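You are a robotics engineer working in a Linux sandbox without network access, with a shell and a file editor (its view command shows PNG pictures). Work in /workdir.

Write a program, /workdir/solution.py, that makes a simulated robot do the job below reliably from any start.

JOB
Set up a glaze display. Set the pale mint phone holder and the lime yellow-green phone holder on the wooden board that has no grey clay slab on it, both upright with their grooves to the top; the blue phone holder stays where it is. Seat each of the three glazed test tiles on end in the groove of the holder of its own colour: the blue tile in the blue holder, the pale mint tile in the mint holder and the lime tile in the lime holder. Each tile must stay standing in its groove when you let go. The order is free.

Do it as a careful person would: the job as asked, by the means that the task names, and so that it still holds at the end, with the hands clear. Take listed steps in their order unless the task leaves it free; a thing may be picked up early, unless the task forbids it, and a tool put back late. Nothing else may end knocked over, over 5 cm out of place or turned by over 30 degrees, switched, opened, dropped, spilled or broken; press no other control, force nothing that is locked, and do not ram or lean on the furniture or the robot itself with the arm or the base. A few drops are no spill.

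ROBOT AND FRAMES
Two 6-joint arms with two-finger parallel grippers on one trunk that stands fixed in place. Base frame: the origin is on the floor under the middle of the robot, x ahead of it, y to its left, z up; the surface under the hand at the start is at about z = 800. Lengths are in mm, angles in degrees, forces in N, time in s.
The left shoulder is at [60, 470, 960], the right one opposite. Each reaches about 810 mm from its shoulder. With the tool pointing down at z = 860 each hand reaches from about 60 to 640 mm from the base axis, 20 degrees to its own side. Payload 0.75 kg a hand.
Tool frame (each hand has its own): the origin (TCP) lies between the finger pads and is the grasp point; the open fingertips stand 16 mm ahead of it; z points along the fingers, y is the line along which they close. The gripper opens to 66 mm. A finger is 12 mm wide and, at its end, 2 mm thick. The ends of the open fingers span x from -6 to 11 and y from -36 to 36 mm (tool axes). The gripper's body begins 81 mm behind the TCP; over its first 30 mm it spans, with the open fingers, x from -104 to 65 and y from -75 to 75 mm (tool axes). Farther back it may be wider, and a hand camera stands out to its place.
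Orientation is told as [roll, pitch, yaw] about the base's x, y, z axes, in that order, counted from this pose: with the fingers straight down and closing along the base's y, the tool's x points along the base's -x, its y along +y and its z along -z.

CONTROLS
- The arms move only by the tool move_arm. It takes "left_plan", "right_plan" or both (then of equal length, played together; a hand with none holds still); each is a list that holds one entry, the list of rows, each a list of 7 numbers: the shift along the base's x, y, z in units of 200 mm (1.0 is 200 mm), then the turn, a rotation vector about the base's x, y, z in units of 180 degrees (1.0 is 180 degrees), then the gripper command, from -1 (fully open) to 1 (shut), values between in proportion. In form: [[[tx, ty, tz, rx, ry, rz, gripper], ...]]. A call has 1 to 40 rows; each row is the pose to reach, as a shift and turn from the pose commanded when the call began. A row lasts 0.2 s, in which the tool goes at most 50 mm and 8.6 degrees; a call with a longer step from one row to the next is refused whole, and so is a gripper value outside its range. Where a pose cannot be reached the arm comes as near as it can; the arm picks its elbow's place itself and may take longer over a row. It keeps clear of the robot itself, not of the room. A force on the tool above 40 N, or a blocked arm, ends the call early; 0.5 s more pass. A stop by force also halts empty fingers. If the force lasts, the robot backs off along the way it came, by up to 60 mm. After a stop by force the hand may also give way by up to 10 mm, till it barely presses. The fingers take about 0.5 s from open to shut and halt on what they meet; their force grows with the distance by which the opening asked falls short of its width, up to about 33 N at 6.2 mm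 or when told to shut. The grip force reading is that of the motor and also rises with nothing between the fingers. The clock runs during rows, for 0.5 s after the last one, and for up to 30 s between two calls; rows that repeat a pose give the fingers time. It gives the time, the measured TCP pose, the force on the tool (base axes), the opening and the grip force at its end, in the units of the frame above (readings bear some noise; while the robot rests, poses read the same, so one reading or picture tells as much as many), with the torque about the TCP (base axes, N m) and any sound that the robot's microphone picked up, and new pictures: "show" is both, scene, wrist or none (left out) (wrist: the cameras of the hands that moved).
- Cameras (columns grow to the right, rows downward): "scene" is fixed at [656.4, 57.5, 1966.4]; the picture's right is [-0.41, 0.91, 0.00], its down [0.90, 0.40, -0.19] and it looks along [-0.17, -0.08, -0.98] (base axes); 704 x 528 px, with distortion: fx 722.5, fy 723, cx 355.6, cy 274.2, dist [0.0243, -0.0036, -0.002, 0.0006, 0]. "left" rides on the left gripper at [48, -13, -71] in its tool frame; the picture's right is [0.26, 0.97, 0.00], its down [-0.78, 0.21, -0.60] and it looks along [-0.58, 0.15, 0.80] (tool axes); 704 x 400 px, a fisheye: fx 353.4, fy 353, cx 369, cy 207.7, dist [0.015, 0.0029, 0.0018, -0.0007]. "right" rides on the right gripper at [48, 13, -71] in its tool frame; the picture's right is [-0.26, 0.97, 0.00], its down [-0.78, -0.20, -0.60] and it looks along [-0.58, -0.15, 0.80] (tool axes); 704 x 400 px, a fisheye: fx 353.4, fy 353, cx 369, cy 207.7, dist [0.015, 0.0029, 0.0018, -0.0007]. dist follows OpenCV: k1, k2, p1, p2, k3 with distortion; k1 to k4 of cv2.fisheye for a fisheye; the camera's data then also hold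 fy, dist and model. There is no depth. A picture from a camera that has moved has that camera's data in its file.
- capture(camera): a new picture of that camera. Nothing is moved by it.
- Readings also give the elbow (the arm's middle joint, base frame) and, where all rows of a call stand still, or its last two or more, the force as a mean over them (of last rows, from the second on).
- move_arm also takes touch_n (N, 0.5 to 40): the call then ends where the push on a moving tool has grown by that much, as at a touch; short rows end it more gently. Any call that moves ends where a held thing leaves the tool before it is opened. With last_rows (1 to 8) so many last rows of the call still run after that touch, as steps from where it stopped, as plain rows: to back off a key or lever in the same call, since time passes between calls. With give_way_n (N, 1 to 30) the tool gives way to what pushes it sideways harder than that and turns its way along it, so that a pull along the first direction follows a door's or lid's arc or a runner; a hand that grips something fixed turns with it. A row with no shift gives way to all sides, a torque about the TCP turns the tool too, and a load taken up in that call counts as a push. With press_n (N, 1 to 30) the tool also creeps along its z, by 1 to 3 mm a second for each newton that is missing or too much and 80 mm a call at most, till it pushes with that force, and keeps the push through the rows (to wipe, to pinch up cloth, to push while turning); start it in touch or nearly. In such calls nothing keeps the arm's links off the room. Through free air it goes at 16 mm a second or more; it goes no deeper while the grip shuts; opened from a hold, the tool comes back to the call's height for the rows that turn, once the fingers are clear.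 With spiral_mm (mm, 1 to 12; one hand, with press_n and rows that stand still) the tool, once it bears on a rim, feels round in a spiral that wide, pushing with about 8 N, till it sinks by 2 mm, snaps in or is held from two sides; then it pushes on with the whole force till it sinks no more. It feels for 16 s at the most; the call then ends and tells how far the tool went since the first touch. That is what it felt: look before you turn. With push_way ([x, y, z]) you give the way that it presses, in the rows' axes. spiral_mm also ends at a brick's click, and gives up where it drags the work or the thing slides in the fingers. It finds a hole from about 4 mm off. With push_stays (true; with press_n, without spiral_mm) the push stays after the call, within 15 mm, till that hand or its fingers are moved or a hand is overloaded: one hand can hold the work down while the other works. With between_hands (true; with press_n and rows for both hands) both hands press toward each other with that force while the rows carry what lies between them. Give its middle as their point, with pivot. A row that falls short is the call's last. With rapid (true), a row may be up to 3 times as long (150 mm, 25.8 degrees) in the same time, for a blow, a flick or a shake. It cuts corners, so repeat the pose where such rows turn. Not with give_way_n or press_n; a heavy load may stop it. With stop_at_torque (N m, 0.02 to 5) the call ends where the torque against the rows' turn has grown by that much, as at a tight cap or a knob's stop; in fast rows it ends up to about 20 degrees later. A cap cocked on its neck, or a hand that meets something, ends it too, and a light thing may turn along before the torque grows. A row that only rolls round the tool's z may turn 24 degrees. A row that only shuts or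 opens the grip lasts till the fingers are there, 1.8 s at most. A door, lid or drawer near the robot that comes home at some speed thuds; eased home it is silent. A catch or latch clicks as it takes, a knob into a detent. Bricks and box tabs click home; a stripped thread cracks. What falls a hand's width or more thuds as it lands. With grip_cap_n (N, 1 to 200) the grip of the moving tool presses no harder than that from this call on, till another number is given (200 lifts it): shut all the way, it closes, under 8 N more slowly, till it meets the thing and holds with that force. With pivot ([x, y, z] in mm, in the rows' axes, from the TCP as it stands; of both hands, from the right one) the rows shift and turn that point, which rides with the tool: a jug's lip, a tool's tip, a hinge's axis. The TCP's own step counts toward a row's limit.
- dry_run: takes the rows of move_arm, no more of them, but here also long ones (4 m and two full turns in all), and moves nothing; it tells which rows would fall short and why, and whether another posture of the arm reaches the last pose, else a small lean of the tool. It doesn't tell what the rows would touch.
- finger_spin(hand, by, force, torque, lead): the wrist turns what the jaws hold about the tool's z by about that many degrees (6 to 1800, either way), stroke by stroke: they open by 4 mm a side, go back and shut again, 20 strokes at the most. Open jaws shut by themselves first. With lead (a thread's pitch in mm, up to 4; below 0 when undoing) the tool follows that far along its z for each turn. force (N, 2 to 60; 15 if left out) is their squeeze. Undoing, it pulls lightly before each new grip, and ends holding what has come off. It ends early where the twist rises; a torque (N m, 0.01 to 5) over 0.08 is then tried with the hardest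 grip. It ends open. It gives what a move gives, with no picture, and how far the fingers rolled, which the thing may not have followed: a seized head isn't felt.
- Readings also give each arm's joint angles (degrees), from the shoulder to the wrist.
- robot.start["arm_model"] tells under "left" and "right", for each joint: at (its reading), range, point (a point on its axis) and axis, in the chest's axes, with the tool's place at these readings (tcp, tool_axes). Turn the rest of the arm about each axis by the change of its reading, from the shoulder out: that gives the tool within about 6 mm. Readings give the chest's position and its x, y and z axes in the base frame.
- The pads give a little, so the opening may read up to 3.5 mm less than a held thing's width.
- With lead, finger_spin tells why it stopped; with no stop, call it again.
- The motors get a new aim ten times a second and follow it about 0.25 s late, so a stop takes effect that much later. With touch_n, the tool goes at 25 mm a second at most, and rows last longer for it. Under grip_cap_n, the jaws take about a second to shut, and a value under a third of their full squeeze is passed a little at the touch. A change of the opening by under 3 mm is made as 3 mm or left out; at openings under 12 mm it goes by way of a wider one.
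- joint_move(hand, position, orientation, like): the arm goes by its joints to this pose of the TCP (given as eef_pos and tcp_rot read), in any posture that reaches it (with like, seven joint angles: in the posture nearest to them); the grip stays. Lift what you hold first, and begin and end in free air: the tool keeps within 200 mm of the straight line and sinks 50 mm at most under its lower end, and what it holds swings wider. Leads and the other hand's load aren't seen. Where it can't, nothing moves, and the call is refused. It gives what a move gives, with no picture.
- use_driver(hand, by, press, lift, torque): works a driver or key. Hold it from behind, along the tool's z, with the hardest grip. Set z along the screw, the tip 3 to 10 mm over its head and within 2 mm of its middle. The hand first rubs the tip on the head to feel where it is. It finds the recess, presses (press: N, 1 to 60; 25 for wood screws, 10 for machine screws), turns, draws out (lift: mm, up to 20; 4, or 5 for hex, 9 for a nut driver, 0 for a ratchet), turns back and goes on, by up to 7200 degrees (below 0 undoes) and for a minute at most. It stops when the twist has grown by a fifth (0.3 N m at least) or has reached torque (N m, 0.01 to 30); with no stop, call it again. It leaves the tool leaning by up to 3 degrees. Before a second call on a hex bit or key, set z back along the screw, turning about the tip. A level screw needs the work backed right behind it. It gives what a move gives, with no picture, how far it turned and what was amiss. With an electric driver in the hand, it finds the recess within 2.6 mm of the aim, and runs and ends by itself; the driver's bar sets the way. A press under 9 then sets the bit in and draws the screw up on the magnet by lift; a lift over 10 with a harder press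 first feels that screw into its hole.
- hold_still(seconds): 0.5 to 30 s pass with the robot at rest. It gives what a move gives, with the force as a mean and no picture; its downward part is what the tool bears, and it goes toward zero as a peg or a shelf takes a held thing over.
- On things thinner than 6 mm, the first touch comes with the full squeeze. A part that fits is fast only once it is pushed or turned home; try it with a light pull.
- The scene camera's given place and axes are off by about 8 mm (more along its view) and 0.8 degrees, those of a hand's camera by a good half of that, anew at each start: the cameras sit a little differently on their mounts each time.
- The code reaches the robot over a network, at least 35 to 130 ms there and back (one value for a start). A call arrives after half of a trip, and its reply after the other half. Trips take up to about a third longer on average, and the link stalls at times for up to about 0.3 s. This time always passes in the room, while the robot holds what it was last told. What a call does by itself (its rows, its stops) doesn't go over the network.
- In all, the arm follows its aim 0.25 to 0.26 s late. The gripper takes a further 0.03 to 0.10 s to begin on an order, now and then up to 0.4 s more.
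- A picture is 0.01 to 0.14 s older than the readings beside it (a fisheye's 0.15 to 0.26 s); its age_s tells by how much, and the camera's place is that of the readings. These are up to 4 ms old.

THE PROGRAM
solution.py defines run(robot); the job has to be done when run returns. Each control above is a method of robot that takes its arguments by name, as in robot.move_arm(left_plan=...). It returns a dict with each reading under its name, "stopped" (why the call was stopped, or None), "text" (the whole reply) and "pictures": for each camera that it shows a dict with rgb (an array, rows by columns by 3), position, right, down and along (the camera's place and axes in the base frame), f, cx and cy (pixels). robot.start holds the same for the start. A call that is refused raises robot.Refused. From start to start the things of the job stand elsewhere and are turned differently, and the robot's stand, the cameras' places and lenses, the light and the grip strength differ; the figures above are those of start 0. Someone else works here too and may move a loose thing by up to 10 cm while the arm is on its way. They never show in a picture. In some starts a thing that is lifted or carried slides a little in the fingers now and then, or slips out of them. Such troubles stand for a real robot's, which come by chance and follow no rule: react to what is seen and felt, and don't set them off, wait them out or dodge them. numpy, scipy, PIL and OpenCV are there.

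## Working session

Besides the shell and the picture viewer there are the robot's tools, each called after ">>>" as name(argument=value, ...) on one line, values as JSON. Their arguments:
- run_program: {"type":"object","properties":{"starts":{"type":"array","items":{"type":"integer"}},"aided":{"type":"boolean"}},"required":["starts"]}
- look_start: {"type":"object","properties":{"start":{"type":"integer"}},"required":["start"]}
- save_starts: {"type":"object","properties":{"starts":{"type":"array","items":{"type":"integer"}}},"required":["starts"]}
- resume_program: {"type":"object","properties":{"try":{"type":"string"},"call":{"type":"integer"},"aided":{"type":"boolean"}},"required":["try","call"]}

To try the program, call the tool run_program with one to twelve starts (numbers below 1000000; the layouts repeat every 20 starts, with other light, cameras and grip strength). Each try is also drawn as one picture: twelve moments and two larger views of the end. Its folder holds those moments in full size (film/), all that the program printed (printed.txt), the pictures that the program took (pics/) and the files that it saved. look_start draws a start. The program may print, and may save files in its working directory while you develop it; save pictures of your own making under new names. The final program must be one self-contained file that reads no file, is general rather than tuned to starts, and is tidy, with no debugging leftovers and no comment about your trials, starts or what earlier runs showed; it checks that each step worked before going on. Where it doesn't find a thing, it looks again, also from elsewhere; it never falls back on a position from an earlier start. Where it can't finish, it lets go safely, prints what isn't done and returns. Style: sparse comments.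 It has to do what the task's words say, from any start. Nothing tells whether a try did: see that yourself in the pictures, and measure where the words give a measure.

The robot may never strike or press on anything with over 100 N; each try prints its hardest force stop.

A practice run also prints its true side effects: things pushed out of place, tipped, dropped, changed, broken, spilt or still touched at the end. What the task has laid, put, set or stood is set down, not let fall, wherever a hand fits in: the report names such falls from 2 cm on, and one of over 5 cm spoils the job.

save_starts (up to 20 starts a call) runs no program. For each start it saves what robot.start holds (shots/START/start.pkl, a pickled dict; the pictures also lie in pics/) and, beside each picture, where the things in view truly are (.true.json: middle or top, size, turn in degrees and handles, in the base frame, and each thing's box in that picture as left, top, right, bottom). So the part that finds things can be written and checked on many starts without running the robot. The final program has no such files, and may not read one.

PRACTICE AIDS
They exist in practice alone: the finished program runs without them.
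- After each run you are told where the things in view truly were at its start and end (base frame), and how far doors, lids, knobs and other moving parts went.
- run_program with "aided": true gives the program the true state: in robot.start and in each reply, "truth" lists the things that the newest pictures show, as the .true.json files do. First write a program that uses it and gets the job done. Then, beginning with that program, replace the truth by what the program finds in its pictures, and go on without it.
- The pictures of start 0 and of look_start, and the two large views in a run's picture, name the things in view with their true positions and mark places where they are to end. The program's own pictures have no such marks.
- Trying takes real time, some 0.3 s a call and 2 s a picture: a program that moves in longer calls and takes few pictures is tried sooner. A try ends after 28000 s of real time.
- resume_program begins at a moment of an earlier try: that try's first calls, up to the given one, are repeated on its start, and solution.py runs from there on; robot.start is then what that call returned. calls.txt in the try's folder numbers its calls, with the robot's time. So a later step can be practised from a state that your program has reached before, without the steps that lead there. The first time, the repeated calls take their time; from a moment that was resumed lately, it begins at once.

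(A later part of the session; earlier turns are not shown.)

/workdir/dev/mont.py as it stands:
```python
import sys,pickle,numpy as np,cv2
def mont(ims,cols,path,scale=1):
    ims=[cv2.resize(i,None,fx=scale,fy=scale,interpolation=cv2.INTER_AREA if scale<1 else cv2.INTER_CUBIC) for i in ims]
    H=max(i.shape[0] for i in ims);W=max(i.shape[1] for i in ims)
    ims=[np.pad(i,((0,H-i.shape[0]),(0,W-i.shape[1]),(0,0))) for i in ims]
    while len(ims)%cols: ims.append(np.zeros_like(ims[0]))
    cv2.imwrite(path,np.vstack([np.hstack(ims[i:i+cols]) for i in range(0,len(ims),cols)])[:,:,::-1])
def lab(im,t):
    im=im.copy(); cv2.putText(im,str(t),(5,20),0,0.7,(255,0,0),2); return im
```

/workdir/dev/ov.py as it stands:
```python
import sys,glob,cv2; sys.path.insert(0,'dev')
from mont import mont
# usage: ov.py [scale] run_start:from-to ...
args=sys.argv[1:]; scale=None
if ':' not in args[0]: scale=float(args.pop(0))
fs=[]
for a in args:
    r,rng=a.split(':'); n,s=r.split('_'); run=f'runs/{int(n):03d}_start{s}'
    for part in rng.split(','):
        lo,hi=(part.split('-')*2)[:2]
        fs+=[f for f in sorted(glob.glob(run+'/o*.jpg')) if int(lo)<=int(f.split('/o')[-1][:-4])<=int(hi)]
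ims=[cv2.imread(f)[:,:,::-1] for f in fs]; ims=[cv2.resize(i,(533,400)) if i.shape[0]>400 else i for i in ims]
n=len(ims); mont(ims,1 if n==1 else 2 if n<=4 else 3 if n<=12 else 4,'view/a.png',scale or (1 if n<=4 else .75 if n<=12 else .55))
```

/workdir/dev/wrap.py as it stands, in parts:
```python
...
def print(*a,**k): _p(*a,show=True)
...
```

>>> run_program(starts=[6,0,4,5,12,17], aided=true)

```text
start 6: the program ran to its end; ended at 394 s after 183 calls; force stops 0; side effects: none; picture: runs/013_start6/film.png
truly, at the start (base frame, mm): mint phone holder middle [551.0, 263.0, 820.0], turned 67.0 degrees; ware board top [500.0, 0.0, 812.0], turned -90.0 degrees; lime green phone holder middle [496.0, -328.0, 820.0], turned -77.0 degrees; blue test tile middle [269.0, -123.0, 803.0], turned 121.0 degrees; blue phone holder groove top [500.0, 0.0, 817.0], turned -90.0 degrees; mint test tile middle [377.0, 345.0, 803.0], turned 82.0 degrees; mint phone holder groove top [554.0, 271.0, 806.0], turned 67.0 degrees; lime test tile middle [350.0, -333.0, 803.0], turned 70.0 degrees; lime green phone holder groove top [498.0, -335.0, 805.0], turned -77.0 degrees; needle tool middle [400.0, 784.0, 805.0], turned -90.0 degrees; clay lump middle [587.0, 798.0, 821.0]; blue phone holder middle [500.0, 5.0, 830.0], turned -90.0 degrees; clay slab middle [570.0, 530.0, 815.0]; wooden pottery rib middle [681.0, 879.0, 802.0], turned -15.0 degrees; ware board middle [500.0, 0.0, 806.0], turned -90.0 degrees; slab board middle [615.0, 530.0, 806.0], turned -90.0 degrees
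truly, at the end (base frame, mm): mint phone holder middle [441.0, 103.0, 832.0], turned -179.0 degrees; ware board top [500.0, 0.0, 812.0], turned -90.0 degrees; lime green phone holder middle [444.0, -95.0, 832.0], turned -180.0 degrees; blue test tile middle [504.0, 2.0, 855.0], turned 81.0 degrees; blue phone holder groove top [500.0, 0.0, 817.0], turned -90.0 degrees; mint test tile middle [436.0, 103.0, 856.0], turned 42.0 degrees; mint phone holder groove top [433.0, 102.0, 818.0], turned -179.0 degrees; lime test tile middle [441.0, -91.0, 855.0], turned -79.0 degrees; lime green phone holder groove top [437.0, -95.0, 817.0], turned -180.0 degrees; bisque phone holder middle [550.0, -499.0, 818.0], turned -10.0 degrees; clay slab middle [570.0, 530.0, 815.0]; kiln power switch middle [567.0, -895.0, 961.0], turned to -12.0 degrees (shut -12.0, open 12.0); slab board middle [615.0, 530.0, 806.0], turned -90.0 degrees; phone charging pad middle [630.0, -665.0, 805.0], turned -90.0 degrees; slab guide stick middle [680.0, 522.0, 815.0], turned -90.0 degrees
truly, parts that move: banding wheel turns from 0 (shut) to 360 (open) degrees: 0 at the start, 0 to 0 on the way, 0 at the end; kiln door latch turns from 0 (shut) to 90 (open) degrees: -0 at the start, -0 to -0 on the way, -0 at the end; kiln power switch turns from -12 (shut) to 12 (open) degrees: -12 at the start, -12 to -12 on the way, -12 at the end
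  [90] release blue tile est lean -0.3 at [ 3.4  4.4 43.6] true lean 0 at [3. 4.] 818.0
  [97] judge blue tile lean 0 at [5. 0.] true [0]
  [124] release lime tile est lean -0.3 at [ 2.2 -2.3 42. ] true lean 0 at [ 3. -2.] 817.0
  [131] judge lime tile lean 0 at [ 2.5 -4. ] true [0]
  [158] release mint tile est lean -0.2 at [ 4.4  0.5 41. ] true lean 0 at [ 5.  -0.1] 818.0
  [165] judge mint tile lean 0 at [4.5 0. ] true [0]
  [169] judge blue tile lean 0 at [5. 0.] true [0]
  [173] judge lime tile lean 0 at [ 2.5 -4. ] true [0]
  [179] judge mint tile lean 0 at [6.5 0. ] true [0]
The display is set up.
cpu 28 calls 183 final tilts [('blue', 90), ('mint', 90), ('lime', 90)]

start 0: the program ran to its end; ended at 633 s after 301 calls; force stops 0; side effects: none; picture: runs/013_start0/film.png
truly, at the start (base frame, mm): mint phone holder middle [634.0, 205.0, 820.0], turned -51.0 degrees; ware board top [500.0, -50.0, 812.0], turned -90.0 degrees; lime green phone holder middle [551.0, -261.0, 820.0], turned 106.0 degrees; blue test tile middle [260.0, -51.0, 803.0], turned 119.0 degrees; blue phone holder groove top [500.0, -50.0, 817.0], turned -90.0 degrees; mint test tile middle [304.0, 70.0, 803.0], turned 67.0 degrees; mint phone holder groove top [639.0, 199.0, 806.0], turned -51.0 degrees; lime test tile middle [463.0, -389.0, 803.0], turned -171.0 degrees; lime green phone holder groove top [549.0, -254.0, 805.0], turned 106.0 degrees; needle tool middle [400.0, 734.0, 805.0], turned -90.0 degrees; clay lump middle [587.0, 748.0, 821.0]; clay slab middle [570.0, 480.0, 815.0]; blue phone holder middle [500.0, -45.0, 830.0], turned -90.0 degrees; ware board middle [500.0, -50.0, 806.0], turned -90.0 degrees; slab board middle [615.0,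 480.0, 806.0], turned -90.0 degrees; wooden pottery rib middle [681.0, 829.0, 802.0], turned -15.0 degrees
truly, at the end (base frame, mm): mint phone holder middle [449.0, 49.0, 832.0], turned -179.0 degrees; lime green phone holder middle [445.0, -149.0, 832.0], turned 180.0 degrees; blue test tile middle [500.0, -43.0, 855.0], turned -90.0 degrees; blue phone holder groove top [500.0, -48.0, 817.0], turned -91.0 degrees; mint test tile middle [443.0, 46.0, 856.0], turned 4.0 degrees; mint phone holder groove top [441.0, 49.0, 818.0], turned -179.0 degrees; lime test tile middle [441.0, -148.0, 855.0], turned 109.0 degrees; lime green phone holder groove top [438.0, -149.0, 817.0], turned 180.0 degrees; bisque phone holder middle [550.0, -549.0, 818.0], turned -10.0 degrees; clay slab middle [570.0, 480.0, 815.0]; phone charging pad middle [630.0, -715.0, 805.0], turned -90.0 degrees; slab board middle [615.0, 480.0, 806.0], turned -90.0 degrees; kiln power switch middle [567.0, -945.0, 961.0], turned to -12.0 degrees (shut -12.0, open 12.0); damp clay phone holder middle [689.0, -551.0, 819.0], turned 10.0 degrees
truly, parts that move: kiln power switch turns from -12 (shut) to 12 (open) degrees: -12 at the start, -12 to -12 on the way, -12 at the end; banding wheel turns from 0 (shut) to 360 (open) degrees: 0 at the start, 0 to 0 on the way, 0 at the end; phone side button slides from 0 (shut) to 1 (open) mm: -0 at the start, -0 to -0 on the way, -0 at the end; kiln door latch turns from 0 (shut) to 90 (open) degrees: -0 at the start, -0 to -0 on the way, -0 at the end
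  [94] release blue tile est lean 0.0 at [ 1.6  1.3 40.2] true lean 0 at [2. 2.] 817.0
  [101] judge blue tile lean 32 at [-9.2  2. ] true [28]
== lay blue tile call 112
  [152] release blue tile est lean 0.0 at [ 1.5  0.  41. ] true lean 1 at [1. 0.] 817.0
  [159] judge blue tile lean 0 at [ 1. -2.] true [3]
== lay lime tile call 171
  [208] release lime tile est lean -0.3 at [ 3.  -1.7 41.1] true lean 0 at [ 4. -2.] 817.0
  [215] judge lime tile lean 0 at [ 2.5 -2. ] true [0]
  [244] release mint tile est lean 0.2 at [ 5.1  0.5 42.3] true lean 0 at [ 5.  -0.1] 818.0
  [251] judge mint tile lean 32 at [-4.6  0. ] true [31]
  [276] release mint tile est lean 0.1 at [ 5.6  2.5 43.2] true lean 0 at [6.  1.9] 818.0
  [283] judge mint tile lean 0 at [6.5 2. ] true [0]
  [287] judge blue tile lean 0 at [ 3. -4.] true [3]
  [291] judge lime tile lean 0 at [ 2.5 -2. ] true [0]
  [297] judge mint tile lean 0 at [4.5 2. ] true [0]
The display is set up.
cpu 49 calls 301 final tilts [('blue', 87), ('mint', 90), ('lime', 90)]

start 4: the program ran to its end; ended at 535 s after 257 calls; force stops 0; side effects: none; picture: runs/013_start4/film.png
truly, at the start (base frame, mm): mint phone holder middle [619.0, 225.0, 820.0], turned 97.0 degrees; ware board top [550.0, 0.0, 812.0], turned -90.0 degrees; lime green phone holder middle [604.0, -280.0, 820.0], turned 159.0 degrees; blue test tile middle [317.0, 0.0, 803.0], turned 77.0 degrees; blue phone holder groove top [550.0, 0.0, 817.0], turned -90.0 degrees; mint test tile middle [494.0, 346.0, 803.0], turned 10.0 degrees; mint phone holder groove top [618.0, 233.0, 806.0], turned 97.0 degrees; lime test tile middle [346.0, -354.0, 803.0], turned -146.0 degrees; lime green phone holder groove top [598.0, -278.0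, 805.0], turned 159.0 degrees; needle tool middle [450.0, 784.0, 805.0], turned -90.0 degrees; clay lump middle [637.0, 798.0, 821.0]; blue phone holder middle [550.0, 5.0, 830.0], turned -90.0 degrees; ware board middle [550.0, 0.0, 806.0], turned -90.0 degrees; clay slab middle [620.0, 530.0, 815.0]; slab board middle [665.0, 530.0, 806.0], turned -90.0 degrees
truly, at the end (base frame, mm): mint phone holder middle [493.0, 97.0, 832.0], turned 90.0 degrees; ware board top [550.0, 0.0, 812.0], turned -90.0 degrees; lime green phone holder middle [495.0, -96.0, 832.0], turned 180.0 degrees; blue test tile middle [551.0, -16.0, 848.0], turned -90.0 degrees; blue phone holder groove top [550.0, 0.0, 817.0], turned -90.0 degrees; mint test tile middle [493.0, 102.0, 856.0], turned 48.0 degrees; mint phone holder groove top [493.0, 105.0, 818.0], turned 90.0 degrees; lime test tile middle [490.0, -98.0, 855.0], turned -176.0 degrees; lime green phone holder groove top [488.0, -96.0, 817.0], turned 180.0 degrees; bisque phone holder middle [600.0, -499.0, 818.0], turned -10.0 degrees; clay slab middle [620.0, 530.0, 815.0]; kiln power switch middle [617.0, -895.0, 961.0], turned to -12.0 degrees (shut -12.0, open 12.0); phone charging pad middle [680.0, -665.0, 805.0], turned -90.0 degrees; slab board middle [665.0, 530.0, 806.0], turned -90.0 degrees
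truly, parts that move: banding wheel turns from 0 (shut) to 360 (open) degrees: 0 at the start, 0 to 0 on the way, 0 at the end; kiln power switch turns from -12 (shut) to 12 (open) degrees: -12 at the start, -12 to -12 on the way, -12 at the end
   !! 58 stopped in row 6 (right hand): the held thing left the tool; the commanded pose is now the measured one
[58] the right arm stopped: stopped in row 6 (right hand): the held thing left the tool; the commanded pose is now the measured one
  [112] release blue tile est lean -1.2 at [ 9.2  0.3 42. ] true lean 0 at [8. 1.] 817.0
  [118] judge blue tile lean 41 at [22.2  0. ] true [40]
[121] no way to take the blue tile and set it in place
[122] no way to take the blue tile and set it in place
[123] no way to take the blue tile and set it in place
[124] no way to take the blue tile and set it in place
[125] no way to take the blue tile and set it in place
[126] no way to take the blue tile and set it in place
[127] no way to take the blue tile and set it in place
[128] no way to take the blue tile and set it in place
== lay lime tile call 139
  [176] release lime tile est lean -2.0 at [ 3.6  1.9 43.2] true lean 0 at [5. 2.] 817.0
  [183] judge lime tile lean 0 at [4.5 2. ] true [0]
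  [208] release mint tile est lean 0.2 at [ 5.7  0.1 43.2] true lean 0 at [ 5. -1.] 818.0
  [215] judge mint tile lean 32 at [-4.6  0. ] true [31]
  [240] release mint tile est lean -0.1 at [ 4.7 -0.  44. ] true lean 0 at [ 5. -1.] 818.0
  [247] judge mint tile lean 0 at [4.5 0. ] true [0]
  [251] judge lime tile lean 0 at [4.5 2. ] true [0]
  [255] judge mint tile lean 0 at [4.5 0. ] true [0]
Not done: the blue tile does not stand in its groove
cpu 65 calls 257 final tilts [('blue', 50), ('mint', 90), ('lime', 90)]

start 5: the program ran to its end; ended at 753 s after 319 calls; force stops 0; side effects: sample blue on the floor; picture: runs/013_start5/film.png
truly, at the start (base frame, mm): mint phone holder middle [605.0, 329.0, 820.0], turned -114.0 degrees; ware board top [550.0, 50.0, 812.0], turned -90.0 degrees; lime green phone holder middle [589.0, -292.0, 820.0], turned -98.0 degrees; blue test tile middle [331.0, 1.0, 803.0], turned -53.0 degrees; blue phone holder groove top [550.0, 50.0, 817.0], turned -90.0 degrees; mint test tile middle [450.0, 281.0, 803.0], turned 83.0 degrees; mint phone holder groove top [602.0, 322.0, 806.0], turned -114.0 degrees; lime test tile middle [435.0, -334.0, 803.0], turned -102.0 degrees; lime green phone holder groove top [588.0, -299.0, 805.0], turned -98.0 degrees; blue phone holder middle [550.0, 55.0, 830.0], turned -90.0 degrees; ware board middle [550.0, 50.0, 806.0], turned -90.0 degrees
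truly, at the end (base frame, mm): mint phone holder middle [498.0, 150.0, 832.0], turned 179.0 degrees; ware board top [550.0, 50.0, 812.0], turned -90.0 degrees; lime green phone holder middle [494.0, -44.0, 832.0], turned -90.0 degrees; blue phone holder groove top [550.0, 50.0, 817.0], turned -90.0 degrees; mint test tile middle [494.0, 152.0, 856.0], turned 31.0 degrees; mint phone holder groove top [490.0, 150.0, 818.0], turned 179.0 degrees; lime test tile middle [494.0, -48.0, 855.0], turned 92.0 degrees; clay slab middle [620.0, 580.0, 815.0]; kiln power switch middle [617.0, -845.0, 961.0], turned to -12.0 degrees (shut -12.0, open 12.0); bisque phone holder middle [600.0, -449.0, 818.0], turned -10.0 degrees; slab board middle [665.0, 580.0, 806.0], turned -90.0 degrees; phone charging pad middle [680.0, -615.0, 805.0], turned -90.0 degrees
truly, parts that move: banding wheel turns from 0 (shut) to 360 (open) degrees: 0 at the start, 0 to 0 on the way, 0 at the end; kiln power switch turns from -12 (shut) to 12 (open) degrees: -12 at the start, -12 to -12 on the way, -12 at the end; kiln door latch turns from 0 (shut) to 90 (open) degrees: -0 at the start, -0 to -0 on the way, -0 at the end
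   !! 74 stopped in row 6 (left hand): the held thing left the tool; the commanded pose is now the measured one
[74] the left arm stopped: stopped in row 6 (left hand): the held thing left the tool; the commanded pose is now the measured one
== lay blue tile call 88
[97] the blue tile is not where it should be
[103] the blue tile is not where it was
== sweep blue tile call 106
[135] the blue tile is not in view
== sweep blue tile call 139
[168] the blue tile is not in view
== sweep blue tile call 172
[201] the blue tile is not in view
  [230] release lime tile est lean -0.4 at [ 4.  -0.3 43.1] true lean -1 at [ 4. -0.] 818.0
  [237] judge lime tile lean 0 at [2.5 0. ] true [0]
   !! 251 stopped in row 5 (left hand): the held thing left the tool; the commanded pose is now the measured one
[251] the left arm stopped: stopped in row 5 (left hand): the held thing left the tool; the commanded pose is now the measured one
   !! 265 stopped in row 5 (left hand): the held thing left the tool; the commanded pose is now the measured one
[265] the left arm stopped: stopped in row 5 (left hand): the held thing left the tool; the commanded pose is now the measured one
  [298] release mint tile est lean -0.0 at [ 3.3 -1.2 42.4] true lean 0 at [ 4. -1.] 818.0
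  [305] judge mint tile lean 3 at [ 2.3 -2. ] true [0]
  [309] judge lime tile lean 0 at [2.5 0. ] true [0]
  [315] judge mint tile lean 0 at [ 4.5 -2. ] true [0]
Not done: the blue tile does not stand in its groove
cpu 42 calls 319 final tilts [('mint', 90), ('lime', 90)]

start 12: the program ran to its end; ended at 1225 s after 638 calls; force stops 0; side effects: none; picture: runs/013_start12/film.png
truly, at the start (base frame, mm): mint phone holder middle [600.0, 159.0, 820.0], turned 1.0 degrees; ware board top [550.0, -50.0, 812.0], turned -90.0 degrees; lime green phone holder middle [555.0, -366.0, 820.0], turned 178.0 degrees; blue test tile middle [326.0, -87.0, 803.0], turned -117.0 degrees; blue phone holder groove top [550.0, -50.0, 817.0], turned -90.0 degrees; mint test tile middle [333.0, 95.0, 803.0], turned -40.0 degrees; mint phone holder groove top [608.0, 159.0, 806.0], turned 1.0 degrees; lime test tile middle [402.0, -290.0, 803.0], turned -41.0 degrees; lime green phone holder groove top [548.0, -366.0, 805.0], turned 178.0 degrees; needle tool middle [450.0, 734.0, 805.0], turned -90.0 degrees; blue phone holder middle [550.0, -45.0, 830.0], turned -90.0 degrees; ware board middle [550.0, -50.0, 806.0], turned -90.0 degrees; clay lump middle [637.0, 748.0, 821.0]; clay slab middle [620.0, 480.0, 815.0]; banding wheel middle [740.0, -370.0, 854.0], turned to 0.0 degrees (shut 0.0, open 360.0); slab board middle [665.0, 480.0, 806.0], turned -90.0 degrees
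truly, at the end (base frame, mm): mint phone holder middle [497.0, 48.0, 832.0], turned 0.0 degrees; ware board top [550.0, -50.0, 812.0], turned -90.0 degrees; lime green phone holder middle [493.0, -146.0, 832.0], turned -179.0 degrees; blue test tile middle [335.0, -85.0, 803.0], turned -68.0 degrees; blue phone holder groove top [550.0, -50.0, 817.0], turned -90.0 degrees; mint test tile middle [508.0, 46.0, 856.0], turned -1.0 degrees; mint phone holder groove top [505.0, 48.0, 818.0], turned 0.0 degrees; lime test tile middle [483.0, -147.0, 855.0], turned -6.0 degrees; lime green phone holder groove top [487.0, -146.0, 817.0], turned -179.0 degrees; needle tool middle [450.0, 734.0, 805.0], turned -90.0 degrees; bisque phone holder middle [600.0, -549.0, 818.0], turned -10.0 degrees; clay slab middle [620.0, 480.0, 815.0]; clay lump middle [637.0, 748.0, 821.0]; phone charging pad middle [680.0, -715.0, 805.0], turned -90.0 degrees
truly, parts that move: banding wheel turns from 0 (shut) to 360 (open) degrees: 0 at the start, 0 to 0 on the way, 0 at the end; kiln power switch turns from -12 (shut) to 12 (open) degrees: -12 at the start, -12 to -12 on the way, -12 at the end
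== lay blue tile call 74
   !! 99 stopped in row 7 (right hand): the held thing left the tool; the commanded pose is now the measured one
[99] the right arm stopped: stopped in row 7 (right hand): the held thing left the tool; the commanded pose is now the measured one
   !! 115 stopped in row 9 (right hand): the held thing left the tool; the commanded pose is now the measured one
[115] the right arm stopped: stopped in row 9 (right hand): the held thing left the tool; the commanded pose is now the measured one
== lay blue tile call 130
[200] the blue tile does not go into its groove
== put_down blue tile call 200
[268] the blue tile does not go into its groove
== put_down blue tile call 268
[336] the blue tile does not go into its groove
== put_down blue tile call 336
[403] the blue tile does not go into its groove
== put_down blue tile call 403
[422] the blue tile is not where it should be
  [454] release lime tile est lean 1.3 at [ 8.8  1.2 42.7] true lean 0 at [10.   0.8] 817.0
  [461] judge lime tile lean 0 at [10.5  2. ] true [0]
   !! 472 stopped in row 7 (left hand): the held thing left the tool; the commanded pose is now the measured one
[472] the left arm stopped: stopped in row 7 (left hand): the held thing left the tool; the commanded pose is now the measured one
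  [503] release mint tile est lean 2.5 at [10.3 -2.8 42.4] true lean 2 at [ 9. -2.] 818.0
  [510] judge mint tile lean 41 at [27.7 -2. ] true [42]
[541] a pose is out of the left arm's reach
== put_down mint tile call 541
   !! 570 stopped in row 6 (left hand): the held thing left the tool; the commanded pose is now the measured one
[570] the left arm stopped: stopped in row 6 (left hand): the held thing left the tool; the commanded pose is now the measured one
[583] the grip on the mint tile is 0 mm wide
  [617] release mint tile est lean -0.2 at [11.7 -2.4 42.6] true lean -1 at [11. -2.] 818.0
  [624] judge mint tile lean 0 at [13. -2.] true [0]
  [628] judge lime tile lean 0 at [8.5 0. ] true [0]
  [634] judge mint tile lean 0 at [13. -2.] true [0]
Not done: the blue tile does not stand in its groove
cpu 102 calls 638 final tilts [('blue', 0), ('mint', 90), ('lime', 90)]

start 17: the program ran to its end; ended at 627 s after 298 calls; force stops 0; side effects: none; picture: runs/013_start17/film.png
truly, at the start (base frame, mm): mint phone holder middle [579.0, 329.0, 820.0], turned 39.0 degrees; ware board top [500.0, 50.0, 812.0], turned -90.0 degrees; lime green phone holder middle [529.0, -320.0, 820.0], turned -17.0 degrees; blue test tile middle [295.0, 92.0, 803.0], turned -172.0 degrees; blue phone holder groove top [500.0, 50.0, 817.0], turned -90.0 degrees; mint test tile middle [407.0, 304.0, 803.0], turned -167.0 degrees; mint phone holder groove top [585.0, 334.0, 806.0], turned 39.0 degrees; lime test tile middle [268.0, -193.0, 803.0], turned -152.0 degrees; lime green phone holder groove top [536.0, -322.0, 805.0], turned -17.0 degrees; needle tool middle [400.0, 834.0, 805.0], turned -90.0 degrees; clay lump middle [587.0, 848.0, 821.0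]; clay slab middle [570.0, 580.0, 815.0]; blue phone holder middle [500.0, 55.0, 830.0], turned -90.0 degrees; ware board middle [500.0, 50.0, 806.0], turned -90.0 degrees; slab board middle [615.0, 580.0, 806.0], turned -90.0 degrees; slab guide stick middle [680.0, 572.0, 815.0], turned -90.0 degrees
truly, at the end (base frame, mm): mint phone holder middle [445.0, 149.0, 832.0], turned -179.0 degrees; ware board top [500.0, 50.0, 812.0], turned -90.0 degrees; lime green phone holder middle [445.0, -46.0, 832.0], turned 180.0 degrees; blue test tile middle [501.0, 43.0, 855.0], turned -97.0 degrees; blue phone holder groove top [500.0, 46.0, 817.0], turned -89.0 degrees; mint test tile middle [441.0, 146.0, 856.0], turned 4.0 degrees; mint phone holder groove top [436.0, 149.0, 818.0], turned -179.0 degrees; lime test tile middle [442.0, -43.0, 855.0], turned -72.0 degrees; lime green phone holder groove top [438.0, -46.0, 817.0], turned 180.0 degrees; needle tool middle [400.0, 834.0, 805.0], turned -90.0 degrees; clay slab middle [570.0, 580.0, 815.0]; kiln power switch middle [567.0, -845.0, 961.0], turned to -12.0 degrees (shut -12.0, open 12.0); bisque phone holder middle [550.0, -449.0, 818.0], turned -10.0 degrees; slab board middle [615.0, 580.0, 806.0], turned -90.0 degrees; phone charging pad middle [630.0, -615.0, 805.0], turned -90.0 degrees; kiln door latch middle [608.0, -791.0, 1198.0], turned to -0.0 degrees (shut 0.0, open 90.0)
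truly, parts that move: banding wheel turns from 0 (shut) to 360 (open) degrees: 0 at the start, 0 to 0 on the way, 0 at the end; kiln door latch turns from 0 (shut) to 90 (open) degrees: -0 at the start, -0 to -0 on the way, -0 at the end; kiln power switch turns from -12 (shut) to 12 (open) degrees: -12 at the start, -12 to -12 on the way, -12 at the end
  [89] release blue tile est lean -0.0 at [ 7.6  0.9 43. ] true lean 0 at [7. 1.] 817.0
  [96] judge blue tile lean 44 at [21.9  2. ] true [40]
== lay blue tile call 107
  [143] release blue tile est lean -0.1 at [ 8.2  0.5 42.9] true lean 0 at [8.  0.9] 817.0
  [150] judge blue tile lean 0 at [9. 0.] true [0]
  [176] release lime tile est lean -0.1 at [ 2.6 -1.6 42.4] true lean 0 at [ 3. -2.] 817.0
  [183] judge lime tile lean 0 at [ 2.5 -2. ] true [0]
  [208] release mint tile est lean 0.2 at [ 5.1  0.8 42.7] true lean 1 at [5.  0.9] 818.0
  [215] judge mint tile lean 26 at [-4.3  0. ] true [31]
  [240] release mint tile est lean -0.0 at [ 4.6  2.4 43.2] true lean 0 at [5.  1.9] 818.0
  [247] judge mint tile lean 30 at [-4.6  2. ] true [31]
  [273] release mint tile est lean -0.2 at [ 3.8  2.6 43.6] true lean 0 at [3.1 2.9] 818.0
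  [280] judge mint tile lean 0 at [4.5 2. ] true [0]
  [284] judge blue tile lean 0 at [ 7. -2.] true [0]
  [288] judge lime tile lean 0 at [ 2.5 -2. ] true [0]
  [294] judge mint tile lean 0 at [4.5 4. ] true [0]
The display is set up.
cpu 50 calls 298 final tilts [('blue', 90), ('mint', 90), ('lime', 90)]
```

```bash
cd /workdir; sed -n '/== seat_tile blue/,/== sweep/p' runs/013_start5/log.txt | cut -c1-220 | grep -v "holder  \[" | head -70; python dev/ov.py 13_5:64-106
```

```text
== seat_tile blue tile call 65
   plan blue tile left cost 7.63 tool z [0.13, -0.17, -0.98] goal [260.   40.  803.5]
  [66] l t=147.7 n=35  miss [-1.  -0.9  0.3] [-0.   0.2  0. ] q [62. 27. 87. -3. 54. 10.] F [-2.1, 1.6, -3.0] w 65.5
   choose [0.96]
  [67] fit left wb:0.38 lh:0.88 mh:0.58 bt:0.92 lt:0.74 wob [-5.3 -0.5  0.4  0.1 -0.3  0.3]
       blue tile  [317.9  -5.3 803.4] yaw -52.5 tilt 0.0 z0 799.9 | err [-13.1  -6.3   0.4] yaw -53.0 tilt 0 z0 800.0 
   plan blue tile left cost 7.54 tool z [0.13, -0.17, -0.98] goal [300.    0.  803.5]
  [68] l t=153.0 n=6  miss [0.4 1.2 0.1] [-0.2 -0.1 -0.2] q [61. 37. 81. -3. 49.  8.] F [1.2, -2.0, -2.1] w 65.5
  [69] fit left wb:0.12 lh:0.83 bt:0.95 lt:0.77 wob [-3.9 -0.4  0.1  0.1 -0.3  0.6]
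       blue tile  [318.5  -4.9 803.3] yaw -52.3 tilt 0.1 z0 799.8 | err [-12.5  -5.9   0.3] yaw -53.0 tilt 0 z0 800.0 
  [70] l t=155.5 n=5 PRESS miss [0.  1.8 5.1] [0.2 0.  0.1] q [61. 38. 81. -3. 48.  9.] F [1.8, -2.3, 16.7] w 65.5
  [72] fit left wb:0.12 lh:0.80 bt:0.97 lt:0.92 wob [-3.9 -0.3 -0.   0.1 -0.3  0.6]
       blue tile  [318.5  -5.5 803.3] yaw -52.2 tilt 0.1 z0 799.7 | err [-12.5  -6.5   0.3] yaw -53.0 tilt 0 z0 800.0 
  [73] grip 0 49.0 33.2
   !! 74 stopped in row 6 (left hand): the held thing left the tool; the commanded pose is now the measured one
[74] the left arm stopped: stopped in row 6 (left hand): the held thing left the tool; the commanded pose is now the measured one
== recover call 74
  [75] l t=162.5 n=5  miss [ 3.  -4.8 15.3] [-1.8 -0.9  0. ] q [61. 31. 76. -3. 58.  8.] F [-0.8, 0.2, -2.3] w 0.0
  [77] l t=172.0 n=37  miss [ 2.1 -3.6 11. ] [ 0.7 -1.   0.3] q [-34. -13. 112.  -0.  80.   1.] F [-0.8, -2.2, -3.8] w 65.8
== survey call 77
  [78] fit scene wb:1.00 bh:0.96 lh:0.63 mh:0.91 bt:1.00 lt:1.00 mt:1.00 wob 
== seat_tile blue tile call 78
   plan blue tile left cost 7.74 tool z [0.12, -0.17, -0.98] goal [300.   80.  803.5]
  [79] l t=183.2 n=35  miss [ 1.3 -1.7 10.2] [-0.9 -0.5  0. ] q [61. 26. 86. -3. 54.  7.] F [-2.7, 3.5, -1.0] w 65.8
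   choose [0.89]
  [80] fit left wb:0.46 lh:0.90 mh:0.55 bt:0.70 lt:0.71 wob [-3.3 -1.1 -0.7  0.  -0.4  0.4]
       blue tile  [320.6  -5.6 803.4] yaw -53.5 tilt 0.0 z0 799.9 | err [-11.4  -6.6   0.4] yaw -54.0 tilt 0 z0 800.0 
   plan blue tile left cost 7.68 tool z [0.12, -0.17, -0.98] goal [260.   40.  803.5]
  [81] l t=188.2 n=6  miss [ 0.5 -0.1  7. ] [-0.4 -0.4  0.1] q [61. 36. 80. -3. 50.  7.] F [-3.1, 5.2, -1.8] w 65.8
  [82] fit left wb:0.12 lh:0.90 bt:0.93 lt:0.68 wob [-2.8 -0.8  0.1  0.1 -0.2  0.5]
       blue tile  [320.6  -5.  803.3] yaw -53.2 tilt 0.1 z0 799.8 | err [-11.4  -6.    0.3] yaw -54.0 tilt 0 z0 800.0 
  [83] l t=191.1 n=7 PRESS miss [0.3 0.6 5. ] [-0.5 -0.3  0.1] q [61. 38. 82. -3. 47.  8.] F [-1.8, 2.4, 7.3] w 65.8
  [85] fit left wb:0.12 lh:0.91 bt:0.98 lt:0.92 wob [-2.7 -0.6 -0.2  0.2 -0.2  0.5]
       blue tile  [320.9  -5.7 803.2] yaw -53.3 tilt 0.1 z0 799.7 | err [-11.1  -6.7   0.2] yaw -54.0 tilt 0 z0 800.0 
  [86] grip 0 49.0 32.8
  [87] l t=196.4 n=5  miss [ 3.1 -2.2  6.2] [-0.8 -0.6 -0.1] q [61. 35. 80. -3. 50.  7.] F [7.1, -11.8, -1.2] w 49.0
  [88] fit left wb:0.12 lh:0.98 bt:0.98 lt:0.54 wob [-2.3 -1.4 -0.2  0.1 -0.3  0.5]
       blue tile H [324.9  -8.7 833.7] yaw -53.6 tilt 1.6 z0 829.2 | err [-11.1  -7.7  -0.3] yaw -54.0 tilt 1 z0 830.0 own [ 0.4  0.1  0.3 -0.2  0.   0.2]
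== lay blue tile call 88
  [89] l t=201.3 n=14  miss [1.7 1.4 1.5] [-0.   1.6  0.2] q [ 59.  28.  93.  14.  53. -71.] F [2.9, -4.1, -2.6] w 49.0
  [90] fit left bt:0.95 wob [-0.9 -0.5 -0.1  0.  -0.1  0.2]
       blue tile H [261.1  41.2 831. ] yaw -120.0 tilt 1.4 z0 826.6 | err [-9.9 -6.8  0. ] yaw -120.0 tilt 1 z0 827.0 own [ 0.5 -0.1  0.2 -0.1  0.   0.2]
  [91] l t=204.7 n=8 PRESS miss [-0.8  1.4  4.1] [-0.3  1.5  0.5] q [ 59.  31.  95.  16.  49. -72.] F [2.1, -2.8, 6.8] w 49.0
  [93] grip 45.6 49.0 20.1
  [94] grip 52.0 52.2 0.1
  [95] grip 66.0 66.1 0.0
  [96] l t=212.3 n=7  miss [ 1.2 -1.9  4.3] [-0.5  1.2  0.1] q [ 56.  25.  92.  17.  58. -73.] F [5.1, -7.0, -1.2] w 66.1
  [97] fit left lh:0.04 wob [-0.8 -0.5 -0.1  0.  -0.1  0.2]
[97] the blue tile is not where it should be
== recover call 97
  [99] l t=221.0 n=32  miss [ 2.5 -4.3  5.3] [ 0.7 -0.3 -0.2] q [-34. -13. 113.  -0.  80.   1.] F [0.4, 0.0, -2.8] w 66.1
== survey call 99
  [100] fit scene wb:1.00 bh:0.96 lh:0.65 mh:0.93 lt:1.00 mt:1.00 wob 
== seat_tile blue tile call 100
   plan blue tile left cost 3.72 tool z [-0.33, -0.58, -0.74] goal [544.4  40.2 854.6]
  [102] l t=230.0 n=32  miss [-1.8 -0.5  5.4] [-0.4  1.9  0.1] q [  37.   22.  110.   53.   56. -118.] F [-0.4, -0.1, 0.9] w 66.1
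   choose [0.0]
  [103] fit left wb:0.04 lh:0.96 wob [-0.2 -0.5  0.1  0.2 -0.1  0. ]
[103] the blue tile is not where it was
== recover call 103
  [105] l t=238.7 n=32  miss [ 1.1 -3.7  1.1] [ 0.1 -0.2  0. ] q [-34. -13. 113.  -0.  79.   1.] F [0.3, 1.5, -5.0] w 66.1
== survey call 105
  [106] fit scene wb:1.00 bh:0.96 lh:0.67 mh:0.93 lt:1.00 mt:1.00 wob 
== sweep blue tile call 106
```

View /workdir/view/a.png

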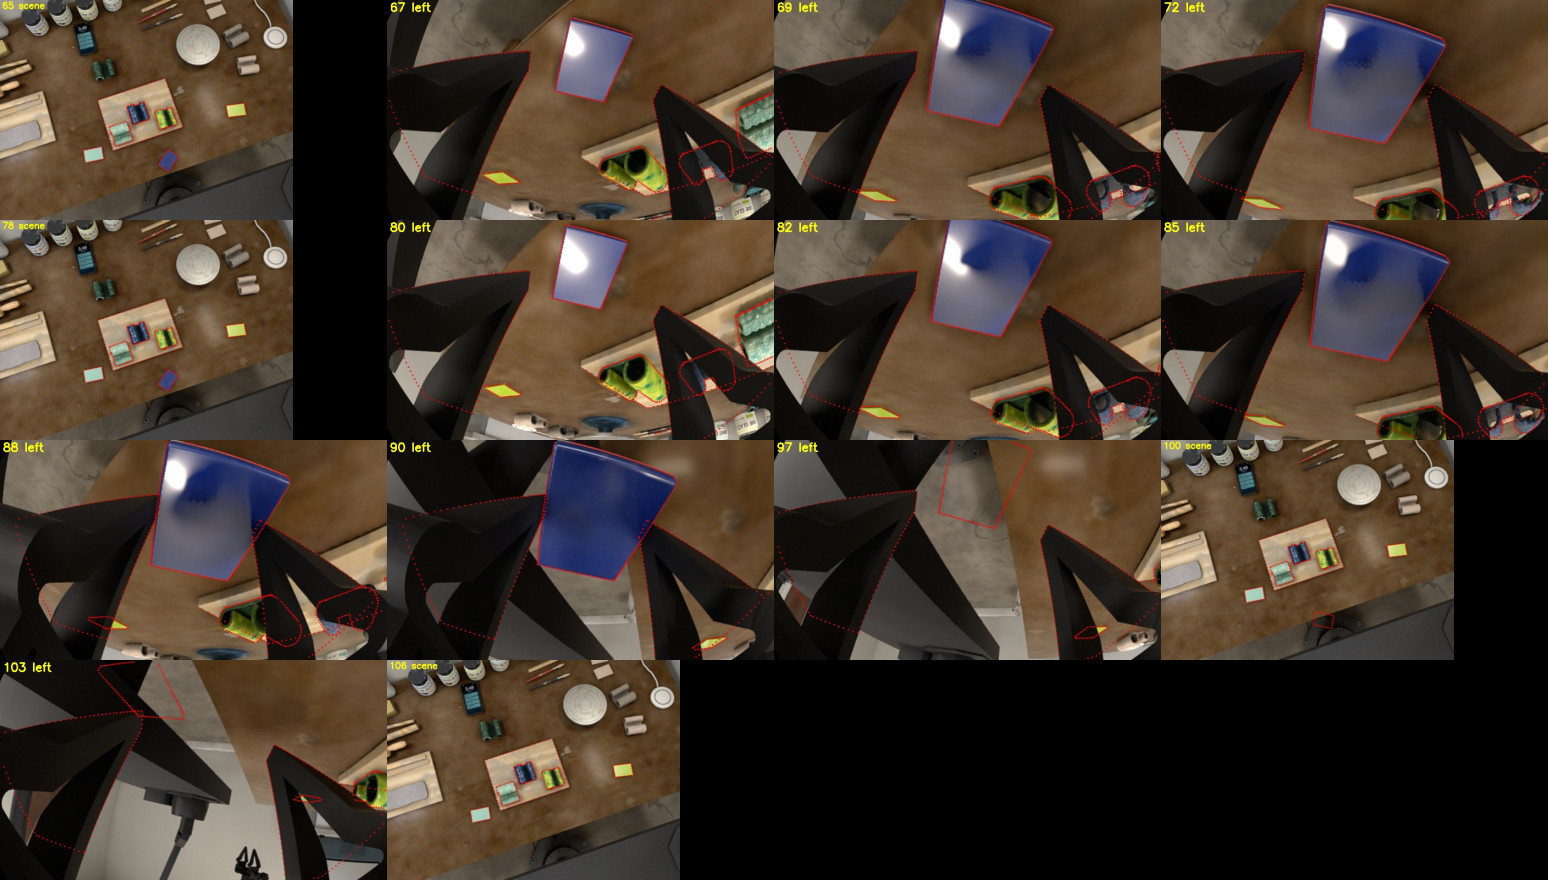

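```bash
cd /workdir; cat > solution.py <<'E'
import numpy as np
def run(robot):
    H='left' if robot.start['left_gripper_width']<60 else 'right'
    def rep(tag,r):
        t=[x for x in r.get('truth',[]) if 'test tile' in x['name'] and 'centre' in x and x['tilt']>30]
        print(tag,r[H+'_eef_pos'],r[H+'_tcp_rot'],r[H+'_ft_force'],r[H+'_gripper_width'],r[H+'_grasp_force'],[(x['name'][:4],x['centre'],x['tilt']) for x in t if x['name'][:4]=='mint'])
    rep('start',robot.start)
    for o in (45.6,52,66,66):
        r=robot.move_arm(**{H+'_plan':[[[0]*6+[1-2*o/66]]*3]},show='wrist'); rep(o,r)
E
grep -n -E "^ *(19[89]|20[0-9]|21[0-4])\b" runs/013_start17/calls.txt | cut -c1-150; sed -n '/\[203\]/,/\[215\] judge/p' runs/013_start17/log.txt | cut -c1-200 | grep -v "holder  \["
```

```text
198:198 411.5 s capture
199:199 414.8 s move_arm
200:200 414.9 s capture
201:201 417.3 s move_arm
202:202 417.4 s capture
203:203 419.9 s move_arm
204:204 420.0 s capture
205:205 422.6 s move_arm
206:206 424.4 s move_arm
207:207 425.2 s move_arm
208:208 425.3 s capture
209:209 427.1 s move_arm
210:210 428.3 s move_arm
211:211 429.7 s move_arm
212:212 432.5 s move_arm
213:213 436.9 s move_arm
214:214 440.2 s move_arm
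  [203] l t=419.9 n=3  miss [ 0.  -0.9 -0.2] [ 0.   0.  -0.3] q [ 59.  22. 114. -85.  45. -52.] F [-1.3, 3.3, -1.7] w 48.9
  [204] fit left wb:0.98 bh:0.94 lh:1.00 mh:0.92 mt:0.76 wob [ 1.6  0.7  0.1 -0.4 -0.1 -0.3]
       mint tile H [441.2 145.9 868.3] yaw -28.0 tilt 90.9 z0 830.5 | err [ 4.2 -1.1 -0.7] yaw 140.0 tilt 90 z0 832.0 own [-0.   0.2  0.  -0.4 -0.1  0.1]
  [205] l t=422.6 n=3  miss [-0.3  0.3 -0.4] [-0.1 -0.   0.4] q [ 59.  23. 114. -83.  44. -53.] F [-0.7, 1.4, -2.8] w 48.9
  [206] l t=424.4 n=3 PRESS miss [ 0.7 -0.8  3.5] [-0.4 -0.4  0. ] q [ 59.  24. 114. -85.  44. -51.] F [0.4, -3.6, 7.4] w 48.9
  [208] fit left wb:0.95 bh:0.81 lh:1.00 mh:0.88 mt:0.76 wob [ 1.5  0.8 -0.3 -0.4 -0.2 -0.4]
       mint tile H [443.  146.7 854.5] yaw -107.9 tilt 89.9 z0 816.8 | err [ 4.  -0.3 -1.5] yaw 38.0 tilt 89 z0 818.0 own [-0.1 -0.  -0.2 -0.1 -0.4  0.1]
  [208] release mint tile est lean 0.2 at [ 5.1  0.8 42.7] true lean 1 at [5.  0.9] 818.0
  [209] grip 45.5 49.1 17.5
  [210] grip 51.9 52.1 0.0
  [211] grip 66.0 65.9 0.1
  [212] l t=432.5 n=7  miss [-0.4  0.3 -2.1] [ 0.3  0.  -0.1] q [ 64.  18. 118. -79.  48. -53.] F [1.4, -1.3, -4.0] w 65.9
  [214] l t=440.2 n=27  miss [ 1.3 -0.9  2.1] [-0.3 -0.2  0. ] q [ 40.   7. 103.   0.  57.   2.] F [4.9, -2.7, 1.5] w 65.9
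  [215] fit left wb:1.00 bh:0.81 lh:0.25 mh:0.93 wob [-1.6  3.2  1.5 -0.2  0.2  0.2]
  [215] judge mint tile lean 26 at [-4.3  0. ] true [31]
```

>>> resume_program(try="013_start17", call=208, aided=true)

```text
start 17: the program ran to its end; ended at 430 s after 4 calls; force stops 0; side effects: none; picture: runs/014_start17/film.png
truly, at the start (base frame, mm): mint phone holder middle [579.0, 329.0, 820.0], turned 39.0 degrees; ware board top [500.0, 50.0, 812.0], turned -90.0 degrees; lime green phone holder middle [529.0, -320.0, 820.0], turned -17.0 degrees; blue test tile middle [295.0, 92.0, 803.0], turned -172.0 degrees; blue phone holder groove top [500.0, 50.0, 817.0], turned -90.0 degrees; mint test tile middle [407.0, 304.0, 803.0], turned -167.0 degrees; mint phone holder groove top [585.0, 334.0, 806.0], turned 39.0 degrees; lime test tile middle [268.0, -193.0, 803.0], turned -152.0 degrees; lime green phone holder groove top [536.0, -322.0, 805.0], turned -17.0 degrees; needle tool middle [400.0, 834.0, 805.0], turned -90.0 degrees; clay lump middle [587.0, 848.0, 821.0]; clay slab middle [570.0, 580.0, 815.0]; blue phone holder middle [500.0, 55.0, 830.0], turned -90.0 degrees; ware board middle [500.0, 50.0, 806.0], turned -90.0 degrees; slab board middle [615.0, 580.0, 806.0], turned -90.0 degrees; slab guide stick middle [680.0, 572.0, 815.0], turned -90.0 degrees
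truly, at the end (base frame, mm): mint phone holder middle [444.0, 148.0, 832.0], turned -179.0 degrees; ware board top [500.0, 50.0, 812.0], turned -90.0 degrees; lime green phone holder middle [445.0, -46.0, 832.0], turned 180.0 degrees; blue test tile middle [501.0, 43.0, 855.0], turned -97.0 degrees; blue phone holder groove top [500.0, 46.0, 817.0], turned -89.0 degrees; mint test tile middle [439.0, 147.0, 856.0], turned 13.0 degrees; mint phone holder groove top [436.0, 148.0, 818.0], turned -179.0 degrees; lime test tile middle [442.0, -43.0, 855.0], turned -70.0 degrees; lime green phone holder groove top [438.0, -46.0, 817.0], turned 180.0 degrees; blue phone holder middle [500.0, 51.0, 830.0], turned -89.0 degrees; ware board middle [500.0, 50.0, 806.0], turned -90.0 degrees; dark green phone holder middle [729.0, 136.0, 817.0], turned -93.0 degrees; kiln power switch middle [567.0, -845.0, 961.0], turned to -12.0 degrees (shut -12.0, open 12.0); bisque phone holder middle [550.0, -449.0, 818.0], turned -10.0 degrees; phone charging pad middle [630.0, -615.0, 805.0], turned -90.0 degrees
truly, parts that move: banding wheel turns from 0 (shut) to 360 (open) degrees: 0 at the start, 0 to 0 on the way, 0 at the end; kiln power switch turns from -12 (shut) to 12 (open) degrees: -12 at the start, -12 to -12 on the way, -12 at the end
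start [419.2, 146.0, 870.6] [4.6, 54.5, -175.2] [-0.1, 0.3, -3.5] 48.9 33.5 [('mint', [439.0, 147.0, 856.0], 89)]
45.6 [419.2, 145.9, 870.8] [5.3, 54.5, -174.4] [2.5, -4.9, -3.1] 49.1 17.7 [('mint', [439.0, 147.0, 856.0], 90)]
52 [419.4, 146.2, 871.1] [5.2, 54.6, -174.4] [1.3, 1.5, -2.0] 52.1 0.0 [('mint', [439.0, 147.0, 856.0], 89)]
66 [419.3, 146.1, 871.2] [5.2, 54.6, -174.4] [4.2, -5.1, -2.8] 65.9 0.0 [('mint', [439.0, 147.0, 856.0], 90)]
66 [419.4, 146.0, 871.4] [5.2, 54.7, -174.5] [1.1, -2.8, -1.5] 65.9 0.1 [('mint', [439.0, 147.0, 856.0], 90)]
```

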